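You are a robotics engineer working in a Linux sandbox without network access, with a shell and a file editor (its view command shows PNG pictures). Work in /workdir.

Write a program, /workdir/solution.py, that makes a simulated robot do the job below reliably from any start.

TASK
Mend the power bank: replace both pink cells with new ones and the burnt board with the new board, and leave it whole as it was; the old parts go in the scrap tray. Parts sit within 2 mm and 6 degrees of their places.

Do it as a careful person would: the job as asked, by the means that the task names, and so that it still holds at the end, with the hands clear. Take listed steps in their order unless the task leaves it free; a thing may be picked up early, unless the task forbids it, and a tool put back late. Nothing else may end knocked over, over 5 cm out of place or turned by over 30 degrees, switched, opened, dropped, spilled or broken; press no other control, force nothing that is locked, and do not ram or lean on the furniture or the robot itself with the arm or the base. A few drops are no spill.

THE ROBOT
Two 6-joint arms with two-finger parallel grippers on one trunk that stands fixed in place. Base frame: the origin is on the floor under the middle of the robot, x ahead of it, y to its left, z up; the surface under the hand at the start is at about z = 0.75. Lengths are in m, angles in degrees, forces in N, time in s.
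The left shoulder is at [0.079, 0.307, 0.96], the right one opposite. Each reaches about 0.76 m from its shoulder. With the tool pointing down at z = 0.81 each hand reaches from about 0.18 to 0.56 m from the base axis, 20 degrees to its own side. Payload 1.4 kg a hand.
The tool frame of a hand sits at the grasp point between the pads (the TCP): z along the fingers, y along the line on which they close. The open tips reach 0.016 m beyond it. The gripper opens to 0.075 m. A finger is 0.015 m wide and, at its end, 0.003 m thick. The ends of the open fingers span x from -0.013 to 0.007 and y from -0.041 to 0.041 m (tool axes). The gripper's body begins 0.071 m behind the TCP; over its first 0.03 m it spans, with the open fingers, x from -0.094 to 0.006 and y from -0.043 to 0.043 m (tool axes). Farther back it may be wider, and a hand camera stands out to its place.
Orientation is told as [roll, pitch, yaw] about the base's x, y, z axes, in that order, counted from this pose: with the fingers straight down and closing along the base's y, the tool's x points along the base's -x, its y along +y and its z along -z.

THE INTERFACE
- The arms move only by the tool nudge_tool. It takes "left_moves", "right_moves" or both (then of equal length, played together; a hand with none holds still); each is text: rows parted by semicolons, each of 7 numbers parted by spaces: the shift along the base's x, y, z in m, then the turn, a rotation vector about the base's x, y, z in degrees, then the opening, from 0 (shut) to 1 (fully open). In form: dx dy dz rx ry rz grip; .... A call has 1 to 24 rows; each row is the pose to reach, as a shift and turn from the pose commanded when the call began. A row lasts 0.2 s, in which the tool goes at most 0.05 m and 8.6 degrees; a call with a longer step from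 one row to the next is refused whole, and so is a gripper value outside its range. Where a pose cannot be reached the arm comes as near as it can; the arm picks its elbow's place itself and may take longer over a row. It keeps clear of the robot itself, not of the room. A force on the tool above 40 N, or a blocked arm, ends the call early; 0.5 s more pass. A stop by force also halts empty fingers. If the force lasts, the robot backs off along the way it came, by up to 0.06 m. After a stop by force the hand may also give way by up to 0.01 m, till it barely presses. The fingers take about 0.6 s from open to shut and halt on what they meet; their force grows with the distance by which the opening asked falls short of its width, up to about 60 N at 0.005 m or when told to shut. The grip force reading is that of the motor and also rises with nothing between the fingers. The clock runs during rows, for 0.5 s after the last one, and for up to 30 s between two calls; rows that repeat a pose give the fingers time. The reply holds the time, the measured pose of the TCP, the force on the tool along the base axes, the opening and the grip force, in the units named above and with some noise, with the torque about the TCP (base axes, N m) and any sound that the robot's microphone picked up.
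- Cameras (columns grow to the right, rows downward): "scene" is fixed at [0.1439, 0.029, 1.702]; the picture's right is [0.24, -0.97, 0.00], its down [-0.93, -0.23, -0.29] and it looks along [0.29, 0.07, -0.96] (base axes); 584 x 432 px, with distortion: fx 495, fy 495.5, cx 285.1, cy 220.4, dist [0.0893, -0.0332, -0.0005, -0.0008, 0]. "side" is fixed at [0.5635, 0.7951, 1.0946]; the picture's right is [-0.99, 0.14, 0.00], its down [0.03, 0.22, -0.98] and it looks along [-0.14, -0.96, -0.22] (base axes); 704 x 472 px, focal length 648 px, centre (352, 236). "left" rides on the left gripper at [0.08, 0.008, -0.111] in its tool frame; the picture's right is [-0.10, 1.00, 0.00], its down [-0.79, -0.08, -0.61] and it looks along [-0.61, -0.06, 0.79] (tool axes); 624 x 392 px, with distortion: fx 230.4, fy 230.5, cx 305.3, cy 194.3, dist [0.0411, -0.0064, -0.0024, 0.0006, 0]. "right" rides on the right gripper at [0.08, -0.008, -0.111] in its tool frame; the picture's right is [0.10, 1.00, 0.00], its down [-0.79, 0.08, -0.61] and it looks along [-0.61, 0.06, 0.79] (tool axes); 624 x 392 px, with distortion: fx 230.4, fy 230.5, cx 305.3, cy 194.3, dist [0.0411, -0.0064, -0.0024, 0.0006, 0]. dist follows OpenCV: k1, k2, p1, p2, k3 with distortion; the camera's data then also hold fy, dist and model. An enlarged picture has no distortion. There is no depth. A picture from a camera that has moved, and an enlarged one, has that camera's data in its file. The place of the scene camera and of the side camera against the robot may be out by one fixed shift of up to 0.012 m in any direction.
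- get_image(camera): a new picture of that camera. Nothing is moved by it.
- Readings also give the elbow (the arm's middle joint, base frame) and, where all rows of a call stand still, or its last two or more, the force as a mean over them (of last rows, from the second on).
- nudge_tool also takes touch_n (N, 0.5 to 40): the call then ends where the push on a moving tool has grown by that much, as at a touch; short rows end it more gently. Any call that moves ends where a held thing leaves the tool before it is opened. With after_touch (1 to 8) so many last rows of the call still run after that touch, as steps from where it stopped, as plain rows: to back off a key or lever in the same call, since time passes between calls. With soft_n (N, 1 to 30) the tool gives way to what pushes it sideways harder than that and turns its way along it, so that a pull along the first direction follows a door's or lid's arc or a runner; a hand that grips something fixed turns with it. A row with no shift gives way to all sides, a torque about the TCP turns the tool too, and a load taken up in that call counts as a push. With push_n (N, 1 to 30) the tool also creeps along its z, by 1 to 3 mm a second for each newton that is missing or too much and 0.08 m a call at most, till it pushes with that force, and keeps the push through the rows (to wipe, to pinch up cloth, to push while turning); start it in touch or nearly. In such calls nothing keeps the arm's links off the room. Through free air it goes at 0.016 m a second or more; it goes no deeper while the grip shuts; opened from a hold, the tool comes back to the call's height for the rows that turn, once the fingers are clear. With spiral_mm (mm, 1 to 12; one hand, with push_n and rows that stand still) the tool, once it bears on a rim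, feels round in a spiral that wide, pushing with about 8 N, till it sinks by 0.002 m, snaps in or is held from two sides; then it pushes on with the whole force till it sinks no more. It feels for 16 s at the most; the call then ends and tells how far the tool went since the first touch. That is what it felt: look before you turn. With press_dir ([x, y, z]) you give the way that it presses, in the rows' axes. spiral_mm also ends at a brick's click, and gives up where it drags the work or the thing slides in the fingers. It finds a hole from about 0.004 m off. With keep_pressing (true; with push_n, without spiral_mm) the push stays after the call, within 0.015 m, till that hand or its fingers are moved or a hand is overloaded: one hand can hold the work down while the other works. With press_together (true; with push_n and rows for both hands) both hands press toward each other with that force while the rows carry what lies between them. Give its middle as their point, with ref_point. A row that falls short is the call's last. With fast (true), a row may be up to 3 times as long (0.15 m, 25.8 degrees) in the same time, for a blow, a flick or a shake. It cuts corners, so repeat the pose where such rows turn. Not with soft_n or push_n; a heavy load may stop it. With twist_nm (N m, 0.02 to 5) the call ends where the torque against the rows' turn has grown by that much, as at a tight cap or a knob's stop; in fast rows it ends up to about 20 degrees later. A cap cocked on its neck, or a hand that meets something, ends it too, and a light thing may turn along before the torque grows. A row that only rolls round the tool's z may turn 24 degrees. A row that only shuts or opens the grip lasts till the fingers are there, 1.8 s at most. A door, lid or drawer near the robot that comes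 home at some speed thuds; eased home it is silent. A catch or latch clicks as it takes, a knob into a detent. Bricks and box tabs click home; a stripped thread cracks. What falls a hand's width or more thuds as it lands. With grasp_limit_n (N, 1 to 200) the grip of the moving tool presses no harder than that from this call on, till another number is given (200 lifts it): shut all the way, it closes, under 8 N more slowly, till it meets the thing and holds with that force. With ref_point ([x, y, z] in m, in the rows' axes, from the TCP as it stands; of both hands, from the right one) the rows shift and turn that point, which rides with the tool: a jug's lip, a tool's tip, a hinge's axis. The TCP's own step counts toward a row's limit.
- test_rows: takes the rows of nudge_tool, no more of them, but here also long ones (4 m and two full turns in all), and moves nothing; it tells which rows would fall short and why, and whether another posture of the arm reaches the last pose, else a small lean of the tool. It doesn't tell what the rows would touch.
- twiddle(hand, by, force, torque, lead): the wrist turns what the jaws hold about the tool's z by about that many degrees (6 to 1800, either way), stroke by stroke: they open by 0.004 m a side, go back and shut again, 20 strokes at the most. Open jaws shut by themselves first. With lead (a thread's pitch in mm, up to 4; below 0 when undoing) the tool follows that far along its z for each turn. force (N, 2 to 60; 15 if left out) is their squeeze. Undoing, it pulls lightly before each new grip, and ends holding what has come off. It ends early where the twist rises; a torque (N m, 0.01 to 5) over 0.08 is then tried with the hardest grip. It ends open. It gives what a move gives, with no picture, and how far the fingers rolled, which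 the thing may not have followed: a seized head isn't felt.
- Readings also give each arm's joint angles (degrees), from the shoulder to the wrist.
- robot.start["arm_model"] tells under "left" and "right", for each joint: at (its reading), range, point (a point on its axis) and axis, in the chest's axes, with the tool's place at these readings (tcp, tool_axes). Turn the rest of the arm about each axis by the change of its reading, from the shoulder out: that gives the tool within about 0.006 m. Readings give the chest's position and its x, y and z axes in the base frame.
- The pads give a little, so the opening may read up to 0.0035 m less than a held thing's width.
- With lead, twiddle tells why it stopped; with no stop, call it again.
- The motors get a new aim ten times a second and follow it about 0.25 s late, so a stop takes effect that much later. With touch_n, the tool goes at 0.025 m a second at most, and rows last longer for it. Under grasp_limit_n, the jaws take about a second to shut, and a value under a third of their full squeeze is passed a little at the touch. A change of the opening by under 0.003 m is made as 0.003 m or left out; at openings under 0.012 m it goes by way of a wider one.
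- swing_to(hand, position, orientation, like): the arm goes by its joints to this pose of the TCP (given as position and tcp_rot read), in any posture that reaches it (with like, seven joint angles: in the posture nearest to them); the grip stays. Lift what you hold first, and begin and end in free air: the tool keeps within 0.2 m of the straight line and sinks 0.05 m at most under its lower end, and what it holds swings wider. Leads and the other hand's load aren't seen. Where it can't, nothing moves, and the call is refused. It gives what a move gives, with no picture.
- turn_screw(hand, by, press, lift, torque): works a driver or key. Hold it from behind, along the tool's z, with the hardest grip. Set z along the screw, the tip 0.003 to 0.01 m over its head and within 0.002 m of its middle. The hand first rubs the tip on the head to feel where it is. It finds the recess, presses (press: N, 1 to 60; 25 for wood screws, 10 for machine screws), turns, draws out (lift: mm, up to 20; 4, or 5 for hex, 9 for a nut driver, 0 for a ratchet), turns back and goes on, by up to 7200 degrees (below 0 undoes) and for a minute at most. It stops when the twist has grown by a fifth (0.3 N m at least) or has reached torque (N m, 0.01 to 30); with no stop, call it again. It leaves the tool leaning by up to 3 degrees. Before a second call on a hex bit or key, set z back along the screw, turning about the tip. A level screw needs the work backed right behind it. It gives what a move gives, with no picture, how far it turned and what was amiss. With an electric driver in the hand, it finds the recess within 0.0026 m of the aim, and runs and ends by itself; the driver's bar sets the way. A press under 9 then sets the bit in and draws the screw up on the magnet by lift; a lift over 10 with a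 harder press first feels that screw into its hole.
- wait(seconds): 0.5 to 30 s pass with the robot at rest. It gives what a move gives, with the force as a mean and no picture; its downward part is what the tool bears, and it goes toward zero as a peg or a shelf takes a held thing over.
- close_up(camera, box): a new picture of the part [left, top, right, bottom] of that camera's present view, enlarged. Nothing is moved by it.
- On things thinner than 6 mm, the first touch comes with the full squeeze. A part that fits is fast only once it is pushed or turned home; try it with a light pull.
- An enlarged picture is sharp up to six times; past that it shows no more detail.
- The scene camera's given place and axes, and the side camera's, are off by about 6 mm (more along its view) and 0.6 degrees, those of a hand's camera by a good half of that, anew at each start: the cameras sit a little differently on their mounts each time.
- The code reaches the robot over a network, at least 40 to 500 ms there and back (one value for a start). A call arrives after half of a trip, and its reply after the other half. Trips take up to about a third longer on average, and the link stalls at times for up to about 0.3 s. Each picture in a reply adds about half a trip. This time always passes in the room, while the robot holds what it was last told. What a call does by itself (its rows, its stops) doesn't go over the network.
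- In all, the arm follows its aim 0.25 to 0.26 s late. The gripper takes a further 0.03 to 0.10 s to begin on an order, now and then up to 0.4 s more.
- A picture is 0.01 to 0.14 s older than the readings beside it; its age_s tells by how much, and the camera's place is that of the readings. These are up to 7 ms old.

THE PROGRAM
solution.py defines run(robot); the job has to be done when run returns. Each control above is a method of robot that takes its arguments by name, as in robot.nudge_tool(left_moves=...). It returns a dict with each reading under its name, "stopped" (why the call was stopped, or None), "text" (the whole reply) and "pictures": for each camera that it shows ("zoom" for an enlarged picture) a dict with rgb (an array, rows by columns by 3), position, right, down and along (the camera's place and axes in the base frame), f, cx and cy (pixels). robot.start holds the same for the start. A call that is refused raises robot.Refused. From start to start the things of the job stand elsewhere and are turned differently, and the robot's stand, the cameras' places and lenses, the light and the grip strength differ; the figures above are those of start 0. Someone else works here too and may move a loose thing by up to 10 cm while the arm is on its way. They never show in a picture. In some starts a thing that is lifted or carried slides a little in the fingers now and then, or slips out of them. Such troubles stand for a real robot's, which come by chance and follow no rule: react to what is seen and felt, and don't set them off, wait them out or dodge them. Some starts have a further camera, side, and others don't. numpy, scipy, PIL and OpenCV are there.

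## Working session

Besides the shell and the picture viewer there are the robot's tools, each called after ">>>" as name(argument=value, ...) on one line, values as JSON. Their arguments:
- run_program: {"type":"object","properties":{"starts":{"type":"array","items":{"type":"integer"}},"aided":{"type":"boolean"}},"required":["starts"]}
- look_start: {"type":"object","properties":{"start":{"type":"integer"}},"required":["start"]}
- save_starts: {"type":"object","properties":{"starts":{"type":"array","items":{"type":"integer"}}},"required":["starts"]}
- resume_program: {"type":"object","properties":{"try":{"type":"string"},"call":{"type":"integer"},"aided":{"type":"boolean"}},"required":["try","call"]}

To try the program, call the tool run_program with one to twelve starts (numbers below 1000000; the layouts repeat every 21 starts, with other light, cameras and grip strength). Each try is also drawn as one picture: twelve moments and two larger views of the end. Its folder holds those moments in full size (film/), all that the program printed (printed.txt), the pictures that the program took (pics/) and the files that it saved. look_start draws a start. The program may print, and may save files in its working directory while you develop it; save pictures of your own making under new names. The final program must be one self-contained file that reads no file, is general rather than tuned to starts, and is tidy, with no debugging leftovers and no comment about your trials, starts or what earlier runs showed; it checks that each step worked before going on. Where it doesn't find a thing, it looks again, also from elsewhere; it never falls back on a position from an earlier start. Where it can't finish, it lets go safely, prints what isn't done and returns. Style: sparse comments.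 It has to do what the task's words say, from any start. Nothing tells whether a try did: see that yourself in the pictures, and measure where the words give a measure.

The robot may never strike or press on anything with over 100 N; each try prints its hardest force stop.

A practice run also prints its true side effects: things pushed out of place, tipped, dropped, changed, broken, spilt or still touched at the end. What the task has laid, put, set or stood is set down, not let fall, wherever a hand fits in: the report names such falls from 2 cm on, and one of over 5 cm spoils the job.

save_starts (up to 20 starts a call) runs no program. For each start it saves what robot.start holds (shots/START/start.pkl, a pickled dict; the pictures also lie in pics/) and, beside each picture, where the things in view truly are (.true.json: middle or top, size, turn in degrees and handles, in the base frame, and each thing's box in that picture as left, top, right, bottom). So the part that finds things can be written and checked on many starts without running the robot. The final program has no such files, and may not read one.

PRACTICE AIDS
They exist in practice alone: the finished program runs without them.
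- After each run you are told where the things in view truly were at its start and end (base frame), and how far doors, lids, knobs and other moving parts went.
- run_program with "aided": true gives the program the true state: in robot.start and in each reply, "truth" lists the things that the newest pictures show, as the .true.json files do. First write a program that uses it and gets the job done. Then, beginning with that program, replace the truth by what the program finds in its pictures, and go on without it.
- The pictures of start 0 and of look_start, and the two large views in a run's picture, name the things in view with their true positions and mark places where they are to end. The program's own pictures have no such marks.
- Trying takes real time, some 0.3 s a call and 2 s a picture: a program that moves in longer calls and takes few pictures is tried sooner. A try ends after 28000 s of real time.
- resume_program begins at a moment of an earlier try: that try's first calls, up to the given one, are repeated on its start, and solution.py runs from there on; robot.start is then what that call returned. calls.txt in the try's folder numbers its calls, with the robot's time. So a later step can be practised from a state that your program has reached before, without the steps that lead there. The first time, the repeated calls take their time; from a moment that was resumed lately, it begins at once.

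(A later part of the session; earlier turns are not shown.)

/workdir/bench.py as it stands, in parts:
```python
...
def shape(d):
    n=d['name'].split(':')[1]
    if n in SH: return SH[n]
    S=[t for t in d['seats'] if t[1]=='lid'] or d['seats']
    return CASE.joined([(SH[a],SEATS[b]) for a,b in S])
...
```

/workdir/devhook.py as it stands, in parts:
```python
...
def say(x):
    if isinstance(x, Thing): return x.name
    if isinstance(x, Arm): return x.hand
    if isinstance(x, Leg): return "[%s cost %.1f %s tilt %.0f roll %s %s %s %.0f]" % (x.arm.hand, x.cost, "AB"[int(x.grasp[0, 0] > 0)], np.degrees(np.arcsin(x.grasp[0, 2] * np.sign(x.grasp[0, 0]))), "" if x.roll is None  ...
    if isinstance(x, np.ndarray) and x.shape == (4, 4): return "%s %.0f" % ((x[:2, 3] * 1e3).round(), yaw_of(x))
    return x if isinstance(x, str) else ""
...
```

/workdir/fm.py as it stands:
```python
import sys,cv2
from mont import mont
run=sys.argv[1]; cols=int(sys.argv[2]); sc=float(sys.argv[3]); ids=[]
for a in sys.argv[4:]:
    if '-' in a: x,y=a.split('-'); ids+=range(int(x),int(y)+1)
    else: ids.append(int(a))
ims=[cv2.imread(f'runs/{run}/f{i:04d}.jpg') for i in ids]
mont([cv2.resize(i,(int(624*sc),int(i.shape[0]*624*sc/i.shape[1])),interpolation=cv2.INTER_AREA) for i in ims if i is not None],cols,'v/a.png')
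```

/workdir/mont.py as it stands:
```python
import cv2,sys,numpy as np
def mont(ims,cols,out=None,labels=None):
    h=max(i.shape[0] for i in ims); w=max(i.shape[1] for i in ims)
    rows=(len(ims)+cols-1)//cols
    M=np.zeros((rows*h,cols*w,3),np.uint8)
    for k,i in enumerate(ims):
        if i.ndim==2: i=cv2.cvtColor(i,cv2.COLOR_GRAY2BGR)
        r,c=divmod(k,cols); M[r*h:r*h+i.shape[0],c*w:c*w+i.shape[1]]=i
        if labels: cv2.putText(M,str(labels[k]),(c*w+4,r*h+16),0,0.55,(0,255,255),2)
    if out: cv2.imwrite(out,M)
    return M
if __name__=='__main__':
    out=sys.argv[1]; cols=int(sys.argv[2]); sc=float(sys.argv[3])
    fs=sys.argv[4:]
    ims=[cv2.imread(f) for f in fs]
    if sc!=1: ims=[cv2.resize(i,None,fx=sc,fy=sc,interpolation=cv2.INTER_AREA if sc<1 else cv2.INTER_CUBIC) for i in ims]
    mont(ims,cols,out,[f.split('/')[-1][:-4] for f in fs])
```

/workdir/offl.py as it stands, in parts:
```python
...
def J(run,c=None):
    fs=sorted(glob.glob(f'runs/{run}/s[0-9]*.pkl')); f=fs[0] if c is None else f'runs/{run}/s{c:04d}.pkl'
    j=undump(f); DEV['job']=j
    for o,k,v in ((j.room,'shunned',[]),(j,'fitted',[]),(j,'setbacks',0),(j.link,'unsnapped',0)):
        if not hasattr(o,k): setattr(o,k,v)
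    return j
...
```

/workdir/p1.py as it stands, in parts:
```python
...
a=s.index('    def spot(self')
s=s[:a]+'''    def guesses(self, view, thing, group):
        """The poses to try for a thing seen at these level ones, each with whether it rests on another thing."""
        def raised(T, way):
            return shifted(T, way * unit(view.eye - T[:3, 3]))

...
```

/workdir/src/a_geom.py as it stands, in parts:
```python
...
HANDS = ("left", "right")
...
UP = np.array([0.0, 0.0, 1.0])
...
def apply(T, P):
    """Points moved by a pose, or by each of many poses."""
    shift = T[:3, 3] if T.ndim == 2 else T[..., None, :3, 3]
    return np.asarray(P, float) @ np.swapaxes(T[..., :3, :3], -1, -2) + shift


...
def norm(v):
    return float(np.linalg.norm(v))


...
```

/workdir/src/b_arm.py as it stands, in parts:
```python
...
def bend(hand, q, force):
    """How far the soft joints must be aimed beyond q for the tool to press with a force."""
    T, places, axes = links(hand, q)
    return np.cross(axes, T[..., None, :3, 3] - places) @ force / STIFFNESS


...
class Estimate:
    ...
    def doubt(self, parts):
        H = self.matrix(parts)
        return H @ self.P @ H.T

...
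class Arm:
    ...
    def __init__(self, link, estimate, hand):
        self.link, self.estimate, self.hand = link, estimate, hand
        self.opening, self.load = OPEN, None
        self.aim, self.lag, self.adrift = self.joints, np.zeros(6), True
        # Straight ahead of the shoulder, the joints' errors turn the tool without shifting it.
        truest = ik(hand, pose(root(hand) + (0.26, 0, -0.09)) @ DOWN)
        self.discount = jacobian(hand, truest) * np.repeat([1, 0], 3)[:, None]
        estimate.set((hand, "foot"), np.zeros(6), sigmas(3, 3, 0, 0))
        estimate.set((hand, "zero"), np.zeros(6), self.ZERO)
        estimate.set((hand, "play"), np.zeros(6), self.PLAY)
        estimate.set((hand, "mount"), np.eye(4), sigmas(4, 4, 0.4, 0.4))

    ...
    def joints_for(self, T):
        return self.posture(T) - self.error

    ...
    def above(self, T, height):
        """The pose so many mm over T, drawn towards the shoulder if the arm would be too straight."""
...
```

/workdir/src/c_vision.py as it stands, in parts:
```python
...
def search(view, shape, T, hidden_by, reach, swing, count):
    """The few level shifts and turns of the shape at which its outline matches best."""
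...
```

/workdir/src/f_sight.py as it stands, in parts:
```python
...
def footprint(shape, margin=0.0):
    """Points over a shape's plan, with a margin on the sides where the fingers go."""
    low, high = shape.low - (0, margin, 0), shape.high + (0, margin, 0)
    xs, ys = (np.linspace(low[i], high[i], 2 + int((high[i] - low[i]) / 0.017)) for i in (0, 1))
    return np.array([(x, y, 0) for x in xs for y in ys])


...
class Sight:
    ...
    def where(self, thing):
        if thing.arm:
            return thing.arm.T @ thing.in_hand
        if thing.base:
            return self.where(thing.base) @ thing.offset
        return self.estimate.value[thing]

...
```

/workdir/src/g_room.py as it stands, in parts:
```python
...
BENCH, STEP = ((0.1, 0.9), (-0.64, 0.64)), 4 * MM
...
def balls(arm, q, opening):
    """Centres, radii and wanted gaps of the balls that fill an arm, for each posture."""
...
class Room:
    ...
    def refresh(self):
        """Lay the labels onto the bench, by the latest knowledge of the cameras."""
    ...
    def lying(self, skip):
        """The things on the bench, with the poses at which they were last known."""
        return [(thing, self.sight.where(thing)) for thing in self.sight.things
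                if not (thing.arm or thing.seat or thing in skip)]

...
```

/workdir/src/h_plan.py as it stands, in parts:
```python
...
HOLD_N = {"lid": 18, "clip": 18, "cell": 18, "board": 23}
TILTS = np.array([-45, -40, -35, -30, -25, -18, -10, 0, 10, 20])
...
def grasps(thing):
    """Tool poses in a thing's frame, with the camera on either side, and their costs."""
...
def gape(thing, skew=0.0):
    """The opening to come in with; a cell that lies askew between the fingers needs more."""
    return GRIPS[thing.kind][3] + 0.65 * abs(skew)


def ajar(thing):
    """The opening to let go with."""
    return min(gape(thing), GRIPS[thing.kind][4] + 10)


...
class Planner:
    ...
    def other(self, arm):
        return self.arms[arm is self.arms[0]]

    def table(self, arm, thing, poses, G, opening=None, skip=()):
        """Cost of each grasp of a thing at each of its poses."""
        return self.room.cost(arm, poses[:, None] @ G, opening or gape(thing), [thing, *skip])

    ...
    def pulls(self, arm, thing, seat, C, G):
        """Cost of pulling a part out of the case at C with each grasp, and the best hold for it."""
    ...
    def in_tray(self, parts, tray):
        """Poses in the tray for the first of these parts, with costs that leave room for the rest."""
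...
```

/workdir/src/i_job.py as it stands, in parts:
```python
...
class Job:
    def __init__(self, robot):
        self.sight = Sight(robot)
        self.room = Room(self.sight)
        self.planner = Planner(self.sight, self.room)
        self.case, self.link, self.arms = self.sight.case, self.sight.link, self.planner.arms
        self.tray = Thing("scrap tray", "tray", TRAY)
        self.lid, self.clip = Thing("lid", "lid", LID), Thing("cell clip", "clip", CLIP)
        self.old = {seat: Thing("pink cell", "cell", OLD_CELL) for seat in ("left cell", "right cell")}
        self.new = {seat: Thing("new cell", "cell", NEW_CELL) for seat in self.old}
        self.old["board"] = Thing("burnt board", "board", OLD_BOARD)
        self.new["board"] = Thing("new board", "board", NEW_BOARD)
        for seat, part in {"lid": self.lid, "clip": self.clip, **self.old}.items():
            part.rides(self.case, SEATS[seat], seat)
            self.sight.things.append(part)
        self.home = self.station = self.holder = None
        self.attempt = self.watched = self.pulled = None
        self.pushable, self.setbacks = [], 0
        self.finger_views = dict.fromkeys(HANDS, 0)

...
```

```bash
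cd /workdir && grep -n "c436\|c457" runs/068_start189/log.txt | cut -c1-400; sed -n '436,438p' runs/068_start189/calls.txt | cut -c1-900; grep -v "^    f[0-9]\|^    wait" runs/068_start189/log.txt | grep -A42 "PULL_OUT c4[0-2]" | cut -c1-170; cat offl.py; sed -n 150,230p devhook.py
```

```text
257:  >> c436 nudge_tool  left hand out of reach, approached as far as the arm can: row 2 (row 2: the arm would meet the other arm; short by 0.004 m and 0.0 degrees)
271:  >> c457 nudge_tool  left hand out of reach, approached as far as the arm can: row 2 (row 2: the arm would meet the other arm; short by 0.004 m and 0.0 degrees)
436 696.6 s nudge_tool
437 697.6 s swing_to
438 699.9 s nudge_tool
PULL_OUT c419 burnt board [left cost 7.6 A tilt -0 roll 0/0 last [384. -39.] -157]
HOLD_CASE c419 right [57.  0.] -90 
  way right cost 0.6 top 376
  down [-0.1 0.6 -0.9 0.2 0.4 -0.2] q [ 4. 44. 104. 56. 50. -34.] F [-0.3 1.1 -2.1]
  press 23  -> [ 2.4 -2.7 -4.7 -0.4 -0.8 0.4] over 71
  way left cost 0.0 top 356
  >> c436 nudge_tool  left hand out of reach, approached as far as the arm can: row 2 (row 2: the arm would meet the other arm; short by 0.004 m and 0.0 degrees)
  !! c437 the left arm was stopped: out of reach
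RECOVER c437
  way right cost 1.1 top 549
TRACE c442 burnt board board
PULL_OUT c442 burnt board [left cost 15.5 A tilt -0 roll 0/0 last [384. -39.] -157]
HOLD_CASE c442 right [57.  0.] -90 
  way left cost 0.0 top 367
  way right cost 0.6 top 376
  down [-0.2 0.9 -0.9 0.2 0. -0.2] q [ 4. 44. 104. 55. 50. -34.] F [-0.4 0.9 -1.9]
  press 23  -> [ 2.5 -2.7 -4.7 -0.6 -0.8 0.2] over 71
  way left cost 0.0 top 356
  >> c457 nudge_tool  left hand out of reach, approached as far as the arm can: row 2 (row 2: the arm would meet the other arm; short by 0.004 m and 0.0 degrees)
  !! c458 the left arm was stopped: out of reach
RECOVER c458
  way right cost 1.2 top 545
TRACE c463 burnt board board
FIND c463 power bank
PULL_OUT c467 burnt board [left cost 19.5 A tilt -18 roll 0/0 last [377. -42.] 23]
HOLD_CASE c467 right [55.  0.] -90 
  way left cost 0.0 top 367
  way right cost 0.0 top 374
  down [ 0.3 0. -0.7 0.1 -0.1 -0.1] q [ 8. 37. 110. 47. 57. -25.] F [-0.8 1.6 -3.4]
  press 23  -> [ 1.9 -1.5 -3.6 -0.5 -0.6 0.3] over 56
  way left cost 2.7 top 355
  down [-0.4 -0.7 0.1 -0.1 -0.2 0. ] q [63. 41. 95. 24. 88. 5.] F [0. 0.2 0.6]
  grip 0 -> 42.4
  >> c496 nudge_tool  heard: pop
  way right cost 0.0 top 375
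SET_DOWN c505 burnt board [384. -39.] 23 scrap tray
  way left cost 4.4 top 115
  down [ 0.3 -1.5 1. -0.6 0. -0.2] q [ 47. 50. 79. 44. 105. 72.] F [ 0.6 -0.3 -3.3]
  press 4 z 4.0 -> z 3.8 over 16
  grip 52 -> 52.4
PICK_UP c522 new board [left cost 21.8 B tilt -35 roll 0/0 mat [ 280. -260.] 75]
  way left cost 0.0 top 88
  down [-0.2 0. 0.8 -0.1 -0.1 -0.1] q [ 27. 48. 85. 29. 117. 59.] F [0. 0.2 0.1]
# offline: load a state dump with the current sources
from dev import *
import types
G={'__name__':'sol'}
import glob
exec(''.join(open(f).read() for f in sorted(glob.glob('src/*.py')))+open('devhook.py').read(),G)
globals().update({k:G[k] for k in G if not k.startswith('__')})
def J(run,c=None):
    fs=sorted(glob.glob(f'runs/{run}/s[0-9]*.pkl')); f=fs[0] if c is None else f'runs/{run}/s{c:04d}.pkl'
    j=undump(f); DEV['job']=j
    for o,k,v in ((j.room,'shunned',[]),(j,'fitted',[]),(j,'setbacks',0),(j.link,'unsnapped',0)):
        if not hasattr(o,k): setattr(o,k,v)
    return j
def F(run,i):
    d=undump(f'runs/{run}/f{i:04d}.pkl'); v=d['v']; v.rgb=cv2.imdecode(v.rgb,1).astype(np.float32)
    d['full']=d['shape']
    if d['shape'] is CASE:
        sh=[s for s in d['seats'] if s[1]=='lid'] or d['seats']; d['full']=CASE.joined([(a,SEATS[b]) for a,b in sh])
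    return d
def fits(pat,what):
    import re
    for lg in sorted(glob.glob(f'runs/{pat}/log.txt')):
        for l in open(lg):
            m=re.match(r'    f(\d+) (\w) (.*) (-?\d\.\d\d) (\d+) ',l)
            if m and re.search(what,m[3]): yield lg.split('/')[1],int(m[1]),m[2],m[3],float(m[4])
    L("  down", np.r_[e[:3] @ R, e[3:] @ R], "q", arm.joints.round(0), "F", arm.force); return r
Job.descend = descend
_way = Room.way
def way(self, arm, end):
    p = _way(self, arm, end)
    if DEV.get("robot"): L("  way", arm.hand, "cost %.1f" % self.crowding(*balls(arm, p, arm.opening)).max(), "top %.0f" % ((fk(arm.hand, p)[:, 2, 3].max() - TABLE) * 1e3))
    return p
Room.way = way
_put = Job.put_in
def put_in(self, part, seat):
    try: _put(self, part, seat)
    finally: L("  ", true_off(part, seat))
Job.put_in = put_in
_step = Job.step
def save_state(job, f):
    job.link.now.pop("pictures", None); job.link.now.pop("truth", None)
    for v in job.sight.lenses.values(): v.rgb = None; v.smooth = {}
    for v, _ in job.room.charts: v.smooth = {}
    job.__dict__.pop("survey", None); dump(job, f)
def step(self):
    save_state(self, "s%04d.pkl" % DEV["calls"])
    if DEV.get("until") and DEV["until"](self): return False
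    try: return _step(self)
    except Trouble: raise
    except Exception: L(traceback.format_exc()); raise
Job.step = step
def report(job):
    for th in job.sight.things:
        if not th.lost:
            t = true_of(th); T = job.sight.where(th)
            L("AT", th.name, th.seat or "", (T[:3, 3] * 1e3).round(), round(yaw_of(T)), *(("err", (T[:2, 3] - t["centre"][:2]) * 1e3, round(wrap(yaw_of(T) - t["yaw"]))) if t else ()))
    L("BOTTLE", None if job.room.bottle is None else job.room.bottle * 1e3)
    print("troubles", open("log.txt").read().count("!!"), "calls", DEV["calls"], "pics", DEV["pics"], "real %.0f cpu %.0f" % (time.time() - DEV["t0"], time.process_time()))
def run(robot):
    DEV["robot"] = robot; DEV["truth"] = robot.start.get("truth")
    try:
        if DEV.get("resume"):
            job = DEV["job"] = undump(DEV["resume"]); job.link.now.update(robot.start); DEV["calls"] = int(DEV["resume"][-8:-4]); job.survey = lambda: None; job.room.__dict__.setdefault("blocked", []); job.watched = job.pulled = None; DEV.get("exp", Job.mend)(job)
        else:
            job = DEV["job"] = Job(robot); job.mend()
    except Exception:
        L(traceback.format_exc()); print(traceback.format_exc()[-400:])
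    report(job)
def shot(job, tag):
    for cam in ("left", "right", "scene", "side"):
        try: cv2.imwrite("x_%s_%s.jpg" % (tag, cam), job.link.call("get_image", camera=cam)["pictures"][cam]["rgb"][:, :, ::-1])
        except Exception: pass
_glide = Arm.glide
def glide(self, *a, **k):
    fr = sys._getframe(1)
    try: _glide(self, *a, **k)
    finally:
        if fr.f_code.co_name == "pull_out" and DEV.get("pulls"):
            j = DEV["job"]; h = j.holder
            L("    lift", fr.f_locals.get("lift"), gap(self.T, fr.f_locals["start"]) * S6, "w %.1f" % self.width, "F", self.force,
              "| holder", apply(inv(j.sight.where(j.case)), apply(h.T, (0, 0, 0.016))) * 1e3, "w %.1f" % h.width)
Arm.glide = glide
```

```bash
cd /workdir && sed -n '428,437p' runs/068_start189/calls.txt | tr '\n' ';'; echo; sed -n '196,205p' runs/068_start185/calls.txt | tr '\n' ';'; echo; grep -h "would meet" runs/06*/log.txt | cut -c1-220; grep -c "would meet" runs/06*/log.txt | grep -v ":0"; cat > t32.py <<'EOF'
from offl import *
def mingap(A,B):
    (P,a,_),(Q,b,_)=A,B
    d=np.linalg.norm(P[:,None]-Q[None],axis=-1)-a[:,None]-b
    i,k=np.unravel_index(d.argmin(),d.shape); return round(d.min()*1e3),i,k
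def case(run,c,seat):
    j=J(run,c); th=[t for t in j.sight.things if t.seat==seat][0]
    if th.kind in('cell','board'):
        scrap=[p for p in j.old.values() if p.base is not j.tray]
        leg=j.planner.leg(th,*j.planner.in_tray(scrap,j.tray))
    else: leg=j.planner.leg(th,j.sight.where(th)[None],np.zeros(1),True,True)
    arm=leg.arm; h=j.planner.other(arm); C=j.sight.where(j.case)
    q=h.joints_for(C@leg.hold); aim=q+bend(h.hand,q,-HOLD_N[th.kind]*UP)
    print(run,c,say(leg),'q',q.round(),'aim-q',(aim-q).round())
    for ht in (60,30,15,0):
        w=arm.joints_for(arm.above(j.sight.where(th)@leg.grasp,ht))
        B=lambda a,x,o:(lambda b:(b[0]-a.offset,b[1],b[2]))(balls(a,x,o))
        print('  ',ht,'true',mingap(balls(arm,w+arm.error,gape(th)),balls(h,q+h.error,0)),'read',mingap(B(arm,w,gape(th)),B(h,q,0)),'aim',mingap(B(arm,w,gape(th)),B(h,aim,0)))
if __name__=='__main__':
    case('068_start189',419,'board'); case('068_start189',467,'board')
    import glob; print(sorted(glob.glob('runs/068_start185/s01*'))+sorted(glob.glob('runs/068_start185/s02*')))
EOF
python3 t32.py
```

```text
428 680.4 s close_up;429 682.6 s nudge_tool;430 684.4 s nudge_tool;431 685.8 s nudge_tool;432 687.3 s nudge_tool;433 688.6 s nudge_tool;434 691.1 s nudge_tool;435 695.5 s nudge_tool;436 696.6 s nudge_tool;437 697.6 s swing_to;
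196 304.8 s close_up;197 307.2 s nudge_tool;198 308.9 s nudge_tool;199 310.4 s nudge_tool;200 312.0 s nudge_tool;201 313.5 s nudge_tool;202 315.6 s nudge_tool;203 319.9 s nudge_tool;204 321.6 s nudge_tool;205 322.5 s swing_to;
  >> c207 nudge_tool  right hand out of reach, approached as far as the arm can: row 12 (row 12: the arm would meet the other arm; short by 0.014 m and 4.0 degrees)
  >> c226 nudge_tool  right hand out of reach, approached as far as the arm can: row 12 (row 12: the arm would meet the other arm; short by 0.014 m and 4.0 degrees)
  >> c397 nudge_tool  right hand out of reach, approached as far as the arm can: row 3 (row 3: the arm would meet the other arm; short by 0.007 m and 1.0 degrees)
  >> c108 nudge_tool  left hand out of reach, approached as far as the arm can: row 4 (row 4: the arm would meet the other arm; short by 0.006 m and 0.0 degrees)
  >> c204 nudge_tool  right hand out of reach, approached as far as the arm can: row 5 (row 5: the arm would meet the other arm; short by 0.009 m and 1.0 degrees)
  >> c436 nudge_tool  left hand out of reach, approached as far as the arm can: row 2 (row 2: the arm would meet the other arm; short by 0.004 m and 0.0 degrees)
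  >> c457 nudge_tool  left hand out of reach, approached as far as the arm can: row 2 (row 2: the arm would meet the other arm; short by 0.004 m and 0.0 degrees)
runs/060_start142/log.txt:2
runs/060_start143/log.txt:1
runs/060_start147/log.txt:1
runs/068_start185/log.txt:1
runs/068_start189/log.txt:2
068_start189 419 [left cost 7.6 A tilt -0 roll 0/0 last [384. -39.] -157] q [  4.  44. 104.  55.  50. -34.] aim-q [  0.   4.   1. -16.  11.  -4.]
   60 true (36, np.int64(11), np.int64(29)) read (37, np.int64(38), np.int64(45)) aim (33, np.int64(38), np.int64(44))
   30 true (31, np.int64(25), np.int64(32)) read (31, np.int64(11), np.int64(29)) aim (41, np.int64(38), np.int64(45))
   15 true (27, np.int64(11), np.int64(8)) read (27, np.int64(25), np.int64(32)) aim (46, np.int64(38), np.int64(45))
   0 true (21, np.int64(11), np.int64(8)) read (22, np.int64(11), np.int64(8)) aim (50, np.int64(11), np.int64(29))
068_start189 467 [left cost 19.5 A tilt -18 roll 0/0 last [377. -42.] 23] q [  8.  37. 111.  47.  57. -25.] aim-q [  0.   4.   1. -12.   9.  -3.]
   60 true (50, np.int64(11), np.int64(29)) read (52, np.int64(11), np.int64(29)) aim (69, np.int64(38), np.int64(45))
   30 true (41, np.int64(11), np.int64(29)) read (41, np.int64(11), np.int64(29)) aim (70, np.int64(11), np.int64(29))
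   15 true (41, np.int64(11), np.int64(29)) read (39, np.int64(11), np.int64(29)) aim (62, np.int64(11), np.int64(29))
   0 true (43, np.int64(11), np.int64(29)) read (40, np.int64(11), np.int64(29)) aim (56, np.int64(11), np.int64(29))
['runs/068_start185/s0113.pkl', 'runs/068_start185/s0127.pkl', 'runs/068_start185/s0172.pkl', 'runs/068_start185/s0188.pkl', 'runs/068_start185/s0209.pkl', 'runs/068_start185/s0251.pkl', 'runs/068_start185/s0269.pkl', 'runs/068_start185/s0293.pkl']
```

```bash
cd /workdir && cat > t33.py <<'EOF'
from offl import *
import re,glob,os
def gaps(A,B):
    (P,a,_),(Q,b,_)=A,B
    return np.linalg.norm(P[:,None]-Q[None],axis=-1)-a[:,None]-b
B=lambda a,x,o:(lambda b:(b[0]-a.offset,b[1],b[2]))(balls(a,x,o))
out=[]
for lg in sorted(glob.glob('runs/06[2568]_start*/log.txt')):
    run=lg.split('/')[1]; txt=open(lg).read()
    for m in re.finditer(r'^PULL_OUT c(\d+) (.*?) \[(\w+) cost ([\d.]+) (\w) tilt (-?\d+)',txt,re.M):
        c=int(m[1]); nxt=re.search(r'^(PULL_OUT|SET_DOWN|PUT_IN|PICK_UP|RECOVER)',txt[m.end():],re.M)
        seg=txt[m.end():m.end()+(nxt.start() if nxt else 9999)]
        if not os.path.exists(f'runs/{run}/s{c:04d}.pkl'): continue
        q=re.findall(r'down \[.*?\] q \[(.*?)\]',seg)
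        if not q: continue
        try: j=J(run,c)
        except Exception as e: continue
        if not hasattr(j.arms[0],'discount'): continue
        kind={'lid':'lid','cell clip':'clip','pink cell':'cell','burnt board':'board'}.get(m[2])
        if not kind: continue
        th=[t for t in j.sight.things if t.seat and t.kind==kind][0]
        arm=j.sight.arms[m[3]]; h=j.planner.other(arm)
        qh=np.array(q[0].split(),float); aim=qh+bend(h.hand,qh,-HOLD_N[kind]*UP)
        G,_=grasps(th); g=G[list(TILTS).index(int(m[6]))]
        best=None
        for ht in (60,30,0):
            w=arm.joints_for(arm.above(j.sight.where(th)@g,ht))
            d=gaps(B(arm,w,gape(th)),B(h,aim,0))*1e3
            d[:24]=999; d[:,:24]=999
            i,k=np.unravel_index(d.argmin(),d.shape)
            if best is None or d.min()<best[0]: best=(round(d.min()),ht,int(i),int(k))
        out.append((best,run,c,kind,'MEET' if 'would meet' in seg else ''))
out.sort()
print(len(out))
for o in out[:45]: print(*o)
print([o for o in out[45:] if o[-1]])
EOF
timeout 550 python3 t33.py
```

```text
155
(35, 60, 38, 44) 068_start189 419 board MEET
(35, 60, 38, 44) 068_start189 442 board MEET
(42, 60, 38, 44) 068_start189 283 cell 
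(44, 0, 25, 37) 065_start158 28 lid 
(49, 0, 26, 29) 068_start189 174 cell 
(52, 60, 39, 44) 068_start185 433 board 
(54, 0, 26, 29) 066_start163 290 cell 
(55, 60, 26, 45) 068_start185 320 cell 
(56, 0, 26, 29) 068_start184 272 cell 
(57, 0, 26, 29) 066_start174 78 lid 
(57, 60, 38, 44) 066_start174 398 board 
(58, 0, 24, 32) 068_start186 27 lid 
(58, 60, 26, 44) 068_start185 188 cell MEET
(59, 0, 26, 26) 065_start161 174 cell 
(61, 0, 26, 29) 068_start184 139 cell 
(61, 60, 24, 45) 066_start165 88 clip 
(61, 60, 38, 44) 068_start189 119 clip 
(62, 60, 38, 44) 065_start153 383 board 
(62, 60, 38, 44) 066_start168 508 board 
(63, 0, 26, 29) 065_start153 175 cell 
(63, 0, 26, 29) 066_start168 260 cell 
(63, 0, 26, 29) 066_start174 133 clip 
(63, 0, 26, 29) 068_start192 243 cell 
(63, 0, 29, 26) 065_start158 86 clip 
(63, 0, 29, 26) 065_start158 247 cell 
(63, 30, 39, 44) 068_start185 72 lid 
(64, 0, 26, 29) 066_start171 251 cell 
(64, 0, 26, 32) 066_start174 292 cell 
(65, 0, 26, 26) 066_start163 152 cell 
(65, 0, 26, 32) 065_start153 283 cell 
(65, 0, 26, 32) 066_start168 371 cell 
(65, 0, 38, 46) 066_start165 341 board 
(65, 60, 26, 44) 068_start185 209 cell 
(66, 0, 26, 26) 068_start182 180 cell 
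(66, 0, 26, 29) 065_start161 281 cell 
(66, 60, 26, 44) 068_start185 127 clip 
(67, 0, 26, 26) 066_start165 143 cell 
(67, 60, 38, 44) 068_start189 66 lid 
(68, 0, 26, 26) 065_start155 323 cell 
(68, 0, 26, 26) 066_start166 178 cell 
(68, 0, 26, 26) 068_start192 139 cell 
(68, 0, 26, 29) 065_start153 121 clip 
(69, 0, 26, 26) 066_start171 143 cell 
(69, 0, 26, 26) 068_start186 141 cell 
(69, 0, 26, 29) 065_start159 253 cell 
[]
```

```bash
cd /workdir && sed -i 's/for ht in (60,30,15,0)/for ht in (110,60,30,0)/' t32.py && cat > t34.py <<'EOF'
from t32 import *
case('068_start185',188,'left cell'); case('068_start185',209,'left cell')
j=J('068_start185',188); print([j.sight.doubt(h,j.case)*1e3 for h in HANDS])
EOF
python3 t34.py; grep -A14 "PULL_OUT c188" runs/068_start185/log.txt | cut -c1-150; for r in 142 143 147; do grep -v "^    f[0-9]\|^    wait" runs/060_start$r/log.txt | grep -B7 -m1 "would meet" | cut -c1-150; done
```

```text
068_start185 188 [right cost 2.3 A tilt -35 roll 0/0 last [ 651. -109.] 33] q [  7.  56.  74.  62.  55. -16.] aim-q [ 0.  5.  2. -9.  9. -3.]
   110 true (49, np.int64(26), np.int64(44)) read (44, np.int64(26), np.int64(44)) aim (36, np.int64(26), np.int64(44))
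   60 true (47, np.int64(23), np.int64(30)) read (54, np.int64(20), np.int64(30)) aim (56, np.int64(26), np.int64(44))
   30 true (33, np.int64(23), np.int64(30)) read (41, np.int64(23), np.int64(30)) aim (63, np.int64(39), np.int64(44))
   0 true (31, np.int64(23), np.int64(30)) read (35, np.int64(23), np.int64(30)) aim (59, np.int64(20), np.int64(30))
068_start185 209 [right cost 53.3 A tilt -45 roll 0/0 last [ 652. -109.] 33] q [ 11.  52.  77.  58.  65. -11.] aim-q [ 0.  5.  2. -7.  6. -2.]
   110 true (45, np.int64(14), np.int64(30)) read (51, np.int64(26), np.int64(44)) aim (38, np.int64(11), np.int64(44))
   60 true (42, np.int64(20), np.int64(30)) read (45, np.int64(8), np.int64(37)) aim (57, np.int64(14), np.int64(30))
   30 true (34, np.int64(23), np.int64(30)) read (39, np.int64(11), np.int64(37)) aim (54, np.int64(16), np.int64(30))
   0 true (32, np.int64(23), np.int64(30)) read (38, np.int64(23), np.int64(30)) aim (52, np.int64(11), np.int64(37))
[6.329397280246507, 2.6802529772768424]
PULL_OUT c188 pink cell [right cost 2.3 A tilt -35 roll 0/0 last [ 651. -109.] 33]
HOLD_CASE c188 left [54.  5.] 120 
  way right cost 0.0 top 363
  way left cost 0.0 top 361
    f73 l m:power bank 0.78 413 [-0.1 0.1 0.5 -0.1 0.4 -0.6]
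    wait
    f74 l m:power bank 0.79 429 [-0.2 -0.1 -0.4 -0. 0.4 -0. ]
  down [-0.1 -0.3 -0.7 -0.2 0. 0.1] q [ 7. 56. 73. 63. 55. -16.] F [-0.2 -1.1 -2.4]
  press 18  -> [ 1.6 2. -3. 0.6 -0.5 -0. ] over 60
  way right cost 0.0 top 358
  >> c204 nudge_tool  right hand out of reach, approached as far as the arm can: row 5 (row 5: the arm would meet the other arm; short by 0.009 m and 
  !! c205 the right arm was stopped: out of reach
RECOVER c205
  way left cost 0.0 top 373
TRACE c209 pink cell left cell
  grip 0 -> 16.8
  way right cost 0.0 top 365
SET_DOWN c187 pink cell [ 265. -219.] -120 scrap tray
  way left cost 0.0 top 77
  !! c189 the scrap tray is not to be seen
RECOVER c189
FIND c190 scrap tray
  >> c207 nudge_tool  right hand out of reach, approached as far as the arm can: row 12 (row 12: the arm would meet the other arm; short by 0.014 m an
  booked pink cell True [-13. -21. 15.] err None
PULL_OUT c385 burnt board [right cost 0.6 A tilt -25 roll 0/0 last [ 612. -161.] 32]
HOLD_CASE c385 left [53.  0.] 90 
  way left cost 0.0 top 360
  down [-0.7 -1.2 -0.6 -0.2 0.1 -0. ] q [ 11. 48. 86. 62. 68. -32.] F [-0.3 -0.7 -2.9]
  press 23  -> [ 2.5 1.3 -2.8 0.3 -0.4 -0.1] over 60
  way right cost 0.0 top 359
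  >> c397 nudge_tool  right hand out of reach, approached as far as the arm can: row 3 (row 3: the arm would meet the other arm; short by 0.007 m and 
  grip 67 -> 67.0
PULL_OUT c94 lid [left cost 4.6 A tilt -30 roll 0/0 mat [ 440. -160.] -60]
HOLD_CASE c94 right [54.  5.] 120 
  way right cost 0.1 top 100
  down [ 0.1 -1.1 -0.7 -0.4 0.1 0.3] q [ 3. 51. 86. 77. 82. 101.] F [-0.3 0.9 -2.5]
  press 18  -> [ 1.9 -2.3 -3.8 -0.5 -0.3 0.1] over 56
  way left cost 0.0 top 363
  >> c108 nudge_tool  left hand out of reach, approached as far as the arm can: row 4 (row 4: the arm would meet the other arm; short by 0.006 m and 0
```

```bash
cd /workdir && cat > t34.py <<'EOF'
from offl import *
for c in (188,209):
    j=J('068_start185',c); th=j.old['left cell']; j.room.refresh()
    G,lik=grasps(th); C=j.sight.where(j.case)
    print(c,'shunned',len(j.room.shunned),say(C), th.stuck)
    for arm in j.arms: print('  pull',arm.hand,(j.planner.pulls(arm,th,'left cell',C,G)[0]+lik)[:10].round())
    scrap=[p for p in j.old.values() if p.base is not j.tray]
    poses,costs=j.planner.in_tray(scrap,j.tray); print('  tray',len(poses),np.sort(costs)[:8].round(), say(j.sight.where(j.tray)))
    arm=j.arms[1]
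    t=j.planner.table(arm,th,poses,G,ajar(th))+costs[:,None]; print('  fin',t.min(0)[:10].round())
EOF
python3 t34.py;  grep -v "^    f[0-9]\|^    wait" runs/068_start185/log.txt | grep -A22 "TRACE c209" | cut -c1-150
```

```text
188 shunned 0 [384. 128.] 39 0
  pull left [241. 244. 244. 251. 253. 250. 253. 250.  94.  97.]
  pull right [  4.   3.   2.   3.   4.  31.  65. 168. 267. 371.]
  tray 180 [0. 0. 1. 1. 2. 3. 3. 3.] [ 643. -133.] -57
  fin [  0.   0.   0.   1.   3.  55. 166. 166.  87.  48.]
209 shunned 1 [384. 128.] 38 0
  pull left [238. 243. 242. 249. 252. 249. 251. 249.  94.  97.]
  pull right [  8.  11.  10.  11.   8.  31.  68. 167. 267. 371.]
  tray 180 [0. 0. 2. 2. 2. 2. 2. 3.] [ 643. -133.] -57
  fin [ 48.  47.  45.  45.  64. 165. 165. 166. 128.  88.]
TRACE c209 pink cell left cell
PULL_OUT c209 pink cell [right cost 55.3 A tilt -45 roll 0/0 last [ 652. -109.] 33]
HOLD_CASE c209 left [52.  3.] 120 
  way right cost 0.0 top 364
  way left cost 0.0 top 360
  down [ 0.6 -1.5 -1. -0.1 0.1 0.2] q [ 11. 52. 77. 58. 65. -11.] F [-0.2 -0.8 -2.7]
  press 18  -> [ 0.7 1.8 -2.5 0.3 -0.4 -0.1] over 52
  way right cost 0.0 top 359
  down [-0.1 -0.6 -1. -0. 0.1 0. ] q [ 59. 43. 102. -12. 103. 17.] F [ 0.7 0.6 -0.9]
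  grip 0 -> 16.8
  >> c244 nudge_tool  heard: pop
  way left cost 0.0 top 373
SET_DOWN c251 pink cell [ 652. -109.] 33 scrap tray
  way right cost 0.0 top 67
    surprise scrap tray [7.3 7.3 0. 0. 0. 0.7]
  down [ 2.6 -1.7 -0.6 -0.3 -0.7 -0.1] q [ 16. 58. 75. -0. 77. -11.] F [ 1.1 0.8 -1.5]
  press 4 z 12.3 -> z 10.8 over 38
  press 4 z 10.8 -> z 10.4 over 38
  grip 27 -> 26.9
PICK_UP c269 new cell [left cost 0.0 A tilt -18 roll 0/0 last [374. 140.] 39]
  way right cost 0.0 top 364
  way left cost 0.0 top 360
  down [-0.4 0.2 0. 0. 0.2 -0. ] q [ 43. 33. 111. 20. 89. 1.] F [ 0.2 -0.3 -1.4]
```

```bash
cd /workdir && cat > t35.py <<'EOF'
from offl import *
import sys
ims=[]
run=sys.argv[1]
for c in map(int,sys.argv[2:]):
    j=J(run,c); r=j.room; r.refresh(); print(c,r.bottle)
    im=np.zeros(r.bare.shape+(3,),np.uint8); im[r.bare>0]=(90,90,90)
    im[r.layers[0][0]<0]=(0,200,200); im[r.layers[2][0]<0]=(120,0,0); im[r.layers[1][0]<0]=(0,0,220)
    for th,T in r.lying([]):
        P=apply(T,footprint(th.shape)); u=((P[:,:2]-r.ground[0,0,:2])/STEP).round().astype(int); im[u[:,0],u[:,1]]=255
    ims.append(cv2.resize(im[::-1,::-1],None,fx=2,fy=2,interpolation=0))
v=r.charts[0][0].rgb[:,:,::-1].astype(np.uint8)
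v=cv2.resize(v,(ims[0].shape[1],ims[0].shape[0]))
cv2.imwrite('v/a.png',np.hstack([v]+ims))
EOF
python3 t35.py 068_start185 188 209
```

```text
188 [ 0.9 -0.1  0.8]
209 [ 0.9 -0.1  0.8]
```

View /workdir/v/a.png

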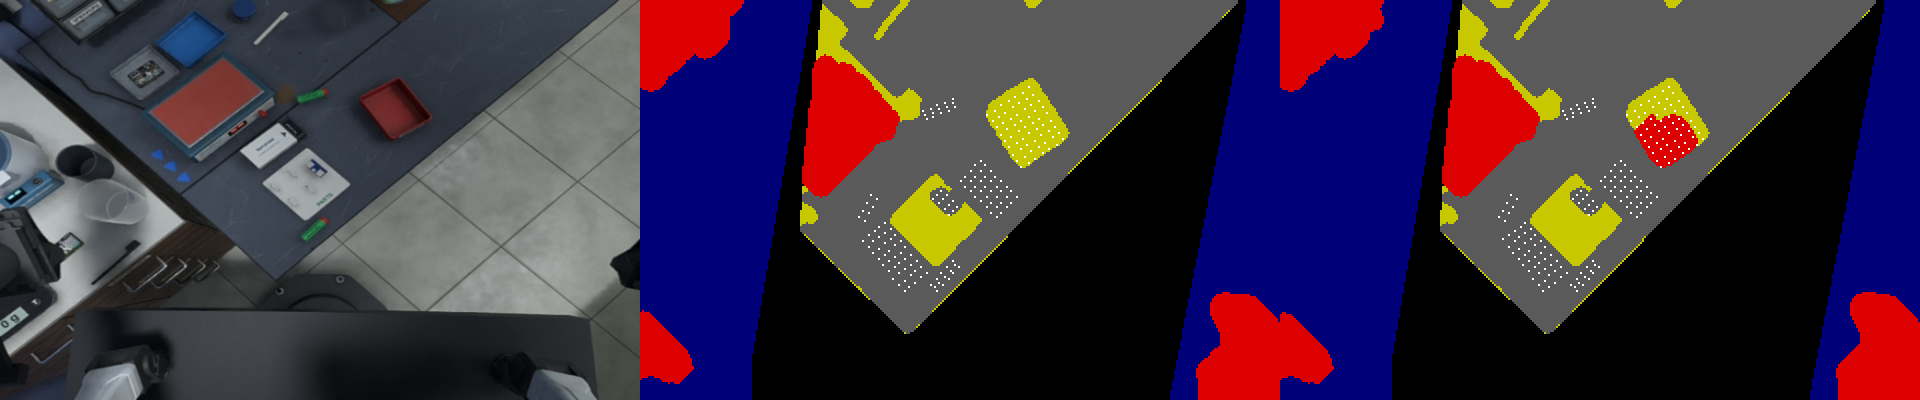

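```bash
cd /workdir && head -32 runs/068_start185/log.txt | cut -c1-120; for f in runs/06[02568]_start*/log.txt; do awk -v f=$f '/^(PULL_OUT|PICK_UP)/{exit} /^FIND/{print f, $0}' $f; done; sed -n 18,43p src/e_colour.py; sed -n 53,104p src/e_colour.py
```

```text
    f1 l see_fingers: 0.84 119 [ 0.8 -3.1 3.8 -0.1 -0.1 -0.2]
    f2 r see_fingers: 0.87 127 [-3.9 -1.7 -0.8 0.2 -0.2 -0.2]
    f3 l see_fingers: 0.75 80 [-0.5 -0.2 1. 0.1 -0.1 0. ]
    wait
    f4 r see_fingers: 0.82 80 [-0.2 0.3 -0.8 -0.2 -0.3 -0. ]
    f5 s trial:power bank 0.93 355 [-6.1 -2.9 17.9 -0.6 -0.7 3.1]
    f6 s trial:power bank 0.27 77 [-4.4 -0.1 4.3 -0.2 -1.8 -6.2]
    f7 s trial:power bank 0.61 221 [-18.2 10.3 16.9 0.1 -0.2 3.3]
    f8 s trial:power bank 0.76 267 [-7.2 -3.7 17.2 -0.2 -0.5 3.2]
    f9 s trial:scrap tray 0.41 65 [-4.8 -6.2 -0.1 0. -0.3 -4.8]
    f10 s trial:scrap tray 0.41 65 [-4.8 -6.2 -0.1 0. -0.3 -4.8]
    f11 s trial:scrap tray 0.41 65 [-4.8 -6.2 -0.1 0. -0.3 -4.8]
    f12 s trial:scrap tray 0.43 68 [-5.8 -3.8 -0.8 -0.1 -0.2 5.2]
    f13 s trial:scrap tray 0.43 68 [-5.8 -3.8 -0.8 -0.1 -0.2 5.2]
    f14 s trial:scrap tray 0.43 68 [-5.8 -3.8 -0.8 -0.1 -0.2 5.2]
    f15 s trial:scrap tray 0.39 60 [-8.6 6.3 -1.1 -0. -0.1 3. ]
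    f16 s trial:scrap tray 0.39 60 [-8.6 6.3 -1.1 -0. -0.1 3. ]
    f17 s trial:scrap tray 0.39 60 [-8.6 6.3 -1.1 -0. -0.1 3. ]
    f18 s trial:scrap tray 0.36 56 [ 0.5 10. -0.4 0. -0.2 3. ]
    f19 s trial:scrap tray 0.36 56 [ 0.5 10. -0.4 0. -0.2 3. ]
    f20 s trial:scrap tray 0.36 56 [ 0.5 10. -0.4 0. -0.2 3. ]
    f21 s trial:new cell 0.88 104 [ 0.1 -1. 7.9 1.1 1.2 -2.3]
    f22 s trial:new cell 0.68 82 [-0.9 -1.4 16.5 -1.1 -1.2 -2.4]
    f23 s trial:new cell 0.70 82 [-6.9 4.6 16.4 -1.2 -1.1 -2.4]
    f24 s trial:new cell 0.87 100 [ 2. -0.5 -0.8 -1.6 -0.6 1.6]
    f25 s trial:new cell 0.67 81 [-0.9 -2.6 11.3 -2.9 -1.1 1. ]
    f26 s trial:new cell 0.67 80 [-6.8 7.4 11.1 -2.9 -1.1 1. ]
    f27 s trial:new board 0.65 121 [-5.6 -1.8 23.3 -1.1 -0.3 -4.9]
    f28 s trial:new board 0.15 19 [ -7.4 1.6 4.4 0.6 -1. -17.3]
    f29 s trial:new board 0.48 60 [-3.2 -1.6 12.5 -2.9 -3.8 -4.7]
    f30 l trial:scrap tray 0.40 64 [-0.8 -9.5 -0.9 0.6 1.6 -3.9]
    f31 l trial:scrap tray 0.40 64 [-0.8 -9.5 -0.9 0.6 1.6 -3.9]
runs/062_start157/log.txt FIND c28 scrap tray
runs/068_start185/log.txt FIND c35 scrap tray


def tones(rgb):
    """Redness, blueness and lightness, on log scales."""
    r, g, b = np.moveaxis(np.log(rgb + 6), -1, 0)
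    return np.stack([r - g, b - g, (r + g + b) / 3], -1)


def usual_tone(samples):
    """The commonest tone among the darker samples: that of the bench mat."""
    dim = samples[samples[:, 2] <= np.percentile(samples[:, 2], 75)]
    dim = dim[::1 + len(dim) // 1500]
    near = np.linalg.norm(dim[:, None, :2] - dim[:, :2], axis=-1) < 0.035
    return np.median(dim[near[near.sum(1).argmax()]], 0)


def hue_at(view, hue, P):
    """How much of a hue a view shows at a grid of points."""
    tone = tones(view.sample(view.project(P), 0.6)) - view.mat
    return (HUES[hue](*np.moveaxis(tone, -1, 0)) * view.shows(P)).astype(np.float32)


def grid(x, y, z, step):
    X, Y = np.meshgrid(np.arange(*x, step), np.arange(*y, step), indexing="ij")
    return np.stack([X, Y, np.full_like(X, z)], -1)


def hue_shares(shape):
    areas = {}
    for hue, x, y in shape.paint:
        areas[hue] = areas.get(hue, 0) + np.ptp(x) * np.ptp(y)
    return {hue: area ** 0.5 / sum(a ** 0.5 for a in areas.values()) for hue, area in areas.items()}


def reversals(shape):
    """Half turns that a shape may be mistaken by: about its middle, and about its largest patch."""
    _, x, y = max(shape.paint, key=lambda patch: np.ptp(patch[1]) * np.ptp(patch[2]))
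    return [turn(2, 180)] + ([flat(sum(x) * MM, sum(y) * MM, 0, 180)] if abs(sum(x)) > 20 else [])


def candidates(view, shape, z, window, count=14):
    """The level poses in a window of the bench at which a view shows a shape's colours best."""
    step = 2 * MM if norm(shape.high - shape.low) < 0.09 else 3 * MM
    P = grid(*window, z + 0.8 * shape.high[2], step)
    yaws = np.arange(0, 360, 10)
    score = np.ones((len(yaws),) + P.shape[:2], np.float32)
    shares = hue_shares(shape)
    for hue, share in shares.items():
        image, paint = hue_at(view, hue, P), [p for p in shape.paint if p[0] == hue]
        main = hue == max(shares, key=shares.get)
        for i, yaw in enumerate(yaws):
            match = cv2.filter2D(image, -1, stencil(paint, yaw, step, main), borderType=cv2.BORDER_CONSTANT)
            score[i] *= (np.maximum(match, 0) + (0 if main else 0.1)) ** share
    peaks = ndimage.maximum_filter(score, (9, 9, 9), mode=("wrap", "nearest", "nearest"))
    tops = np.argwhere((score == peaks) & (score > 0.22))
    tops = tops[np.argsort(-score[tuple(tops.T)])[:count]]
    return [flat(*P[i, j, :2], z, yaws[k]) for k, i, j in tops]


def painted(view, shape, T):
    """How well a view bears out a shape's paint at T."""
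    total, shares = 1.0, hue_shares(shape)
    for hue, share in shares.items():
        P = np.vstack([grid(np.multiply(x, MM), np.multiply(y, MM), 0.7 * shape.high[2], 1.5 * MM).reshape(-1, 3)
                       for name, x, y in shape.paint if name == hue])
        total *= max(hue_at(view, hue, apply(T, P)[None]).mean(), 0.25 * (share < max(shares.values()))) ** share
    return total


def bottle_votes(view, ground):
    """For each place on the bench: how much a bottle's label, blue over green, shows above it."""
    towards = np.arctan2(*np.moveaxis((view.eye - ground)[..., 1::-1], -1, 0))
    votes = 0
    for a in np.linspace(-0.9, 0.9, 7):
        P = ground + 0.04 * np.stack([np.cos(towards + a), np.sin(towards + a), 0 * towards], -1)
        votes += np.minimum(hue_at(view, "blue", P + 0.193 * UP), hue_at(view, "green", P + 0.168 * UP)) / 7
    return votes
```

```bash
cd /workdir && sed -n 32,75p runs/068_start185/log.txt | cut -c1-110 | awk '{k=$2$3$4$5$6} k!=p{print} {p=k}'; sed -n 8,50p runs/062_start157/log.txt | cut -c1-110 | grep -i "tray\|FIND" | awk '{k=$2$3$4$5$6} k!=p{print} {p=k}'; python3 fm.py 068_start185 3 0.8 9 12 15 18 30 33
```

```text
    f31 l trial:scrap tray 0.40 64 [-0.8 -9.5 -0.9 0.6 1.6 -3.9]
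    f33 l trial:scrap tray 0.44 70 [-9.8 -4.2 -0.1 -1.6 2.3 -4.7]
    wait
    f36 r trial:scrap tray 0.77 72 [12.1 9.3 1. 1.5 -2.1 2.8]
    f39 r trial:scrap tray 0.11 13 [10.8 8.2 -0.1 1.7 0.6 -8.5]
FIND c35 scrap tray
    f42 s trial:scrap tray 0.78 118 [ 3.8 -3.8 -9.6 2. 0.2 3.3]
PICK_UP c37 power bank [left cost 6.6 A tilt -30 roll 0/0 last [385. 130.] 40]
  way left cost 0.0 top 364
    wait
    f45 l see_fingers: 0.81 130 [ 0.7 0.7 0.3 -0.3 -0.1 -0.1]
    f46 l m:power bank 0.81 111 [-7.1 7.8 -0.2 -1.5 1.3 0.3]
    f47 l m:power bank 0.87 154 [ 2.1 1.8 -0.2 0. 1.4 -0.2]
    f48 l m:power bank 0.83 159 [ 0. -0.1 -0.4 0.7 0.6 -0. ]
    f49 l m:power bank 0.91 186 [ 0.2 -0.2 -0.2 0.4 0.3 -0.1]
    f50 l m:power bank 0.92 192 [ 0.4 -0.2 -0.6 0.3 0.2 -0. ]
  down [ 0. 0.1 -0.7 0. 0.2 0.1] q [ 20. 66. 52. 36. 76. -22.] F [ 1. -0.7 -2.2]
  grip 0 -> 57.3
    f51 l held:power bank 0.85 190 [-0.2 -0.1 0.2 0.3 0.1 1.1]
SET_DOWN c59 power bank [385. 130.] 40 
  way left cost 0.0 top 45
  down [-0.3 -1.8 -0.4 -0.2 0.3 -0.4] q [ 26. 35. 111. 21. 116. 62.] F [ 2.1 0.5 -4.2]
  press 4 [ 0. 0. -9.8 0. 0. 0. ] -> [-0.4 0.1 -0.2 0. 0.3 -0.1] over 15
  grip 67 -> 67.4
    f52 l m:power bank 0.90 170 [ 1.2 1.1 0.1 0.6 -0. -0.4]
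PULL_OUT c72 lid [right cost 8.2 A tilt -25 roll 0/0 mat [520. -60.] 45]
HOLD_CASE c72 left [56.  6.] 120 
  way left cost 0.0 top 95
    wait
    f53 l m:power bank 0.87 372 [-2.4 0.5 -0.2 0.3 0.8 -0.1]
    f54 l m:power bank 0.84 356 [-0.3 -0.2 -0.5 -0. 0.3 -0.1]
  down [-0.2 -0.9 -0.1 -0.3 0.5 0.1] q [ 4. 62. 68. 69. 47. -21.] F [ 0.3 -1.1 -2.3]
  press 18  -> [ 1.6 2.2 -3.7 0.6 -0.5 -0.1] over 68
  way right cost 0.0 top 367
    wait
    f8 s trial:scrap tray 0.39 61 [-14.5 -0.8 -0.3 0. 0. 1.7]
    f23 r trial:scrap tray 0.38 29 [ 8.8 11.2 1.1 -0.5 0.3 1.8]
    f24 r trial:scrap tray 0.37 29 [ 9.1 11.5 1.2 -0.5 0.3 1.8]
    f25 r trial:scrap tray 0.38 29 [ 8.8 11.2 1.1 -0.5 0.3 1.8]
FIND c28 scrap tray
    f26 s trial:scrap tray 0.79 123 [ 3.4 -15.1 -28.8 0.4 -2.8 2.6]
    f27 s trial:scrap tray 0.79 125 [ 3.4 -15.1 -28.8 0.4 -2.8 2.6]
```

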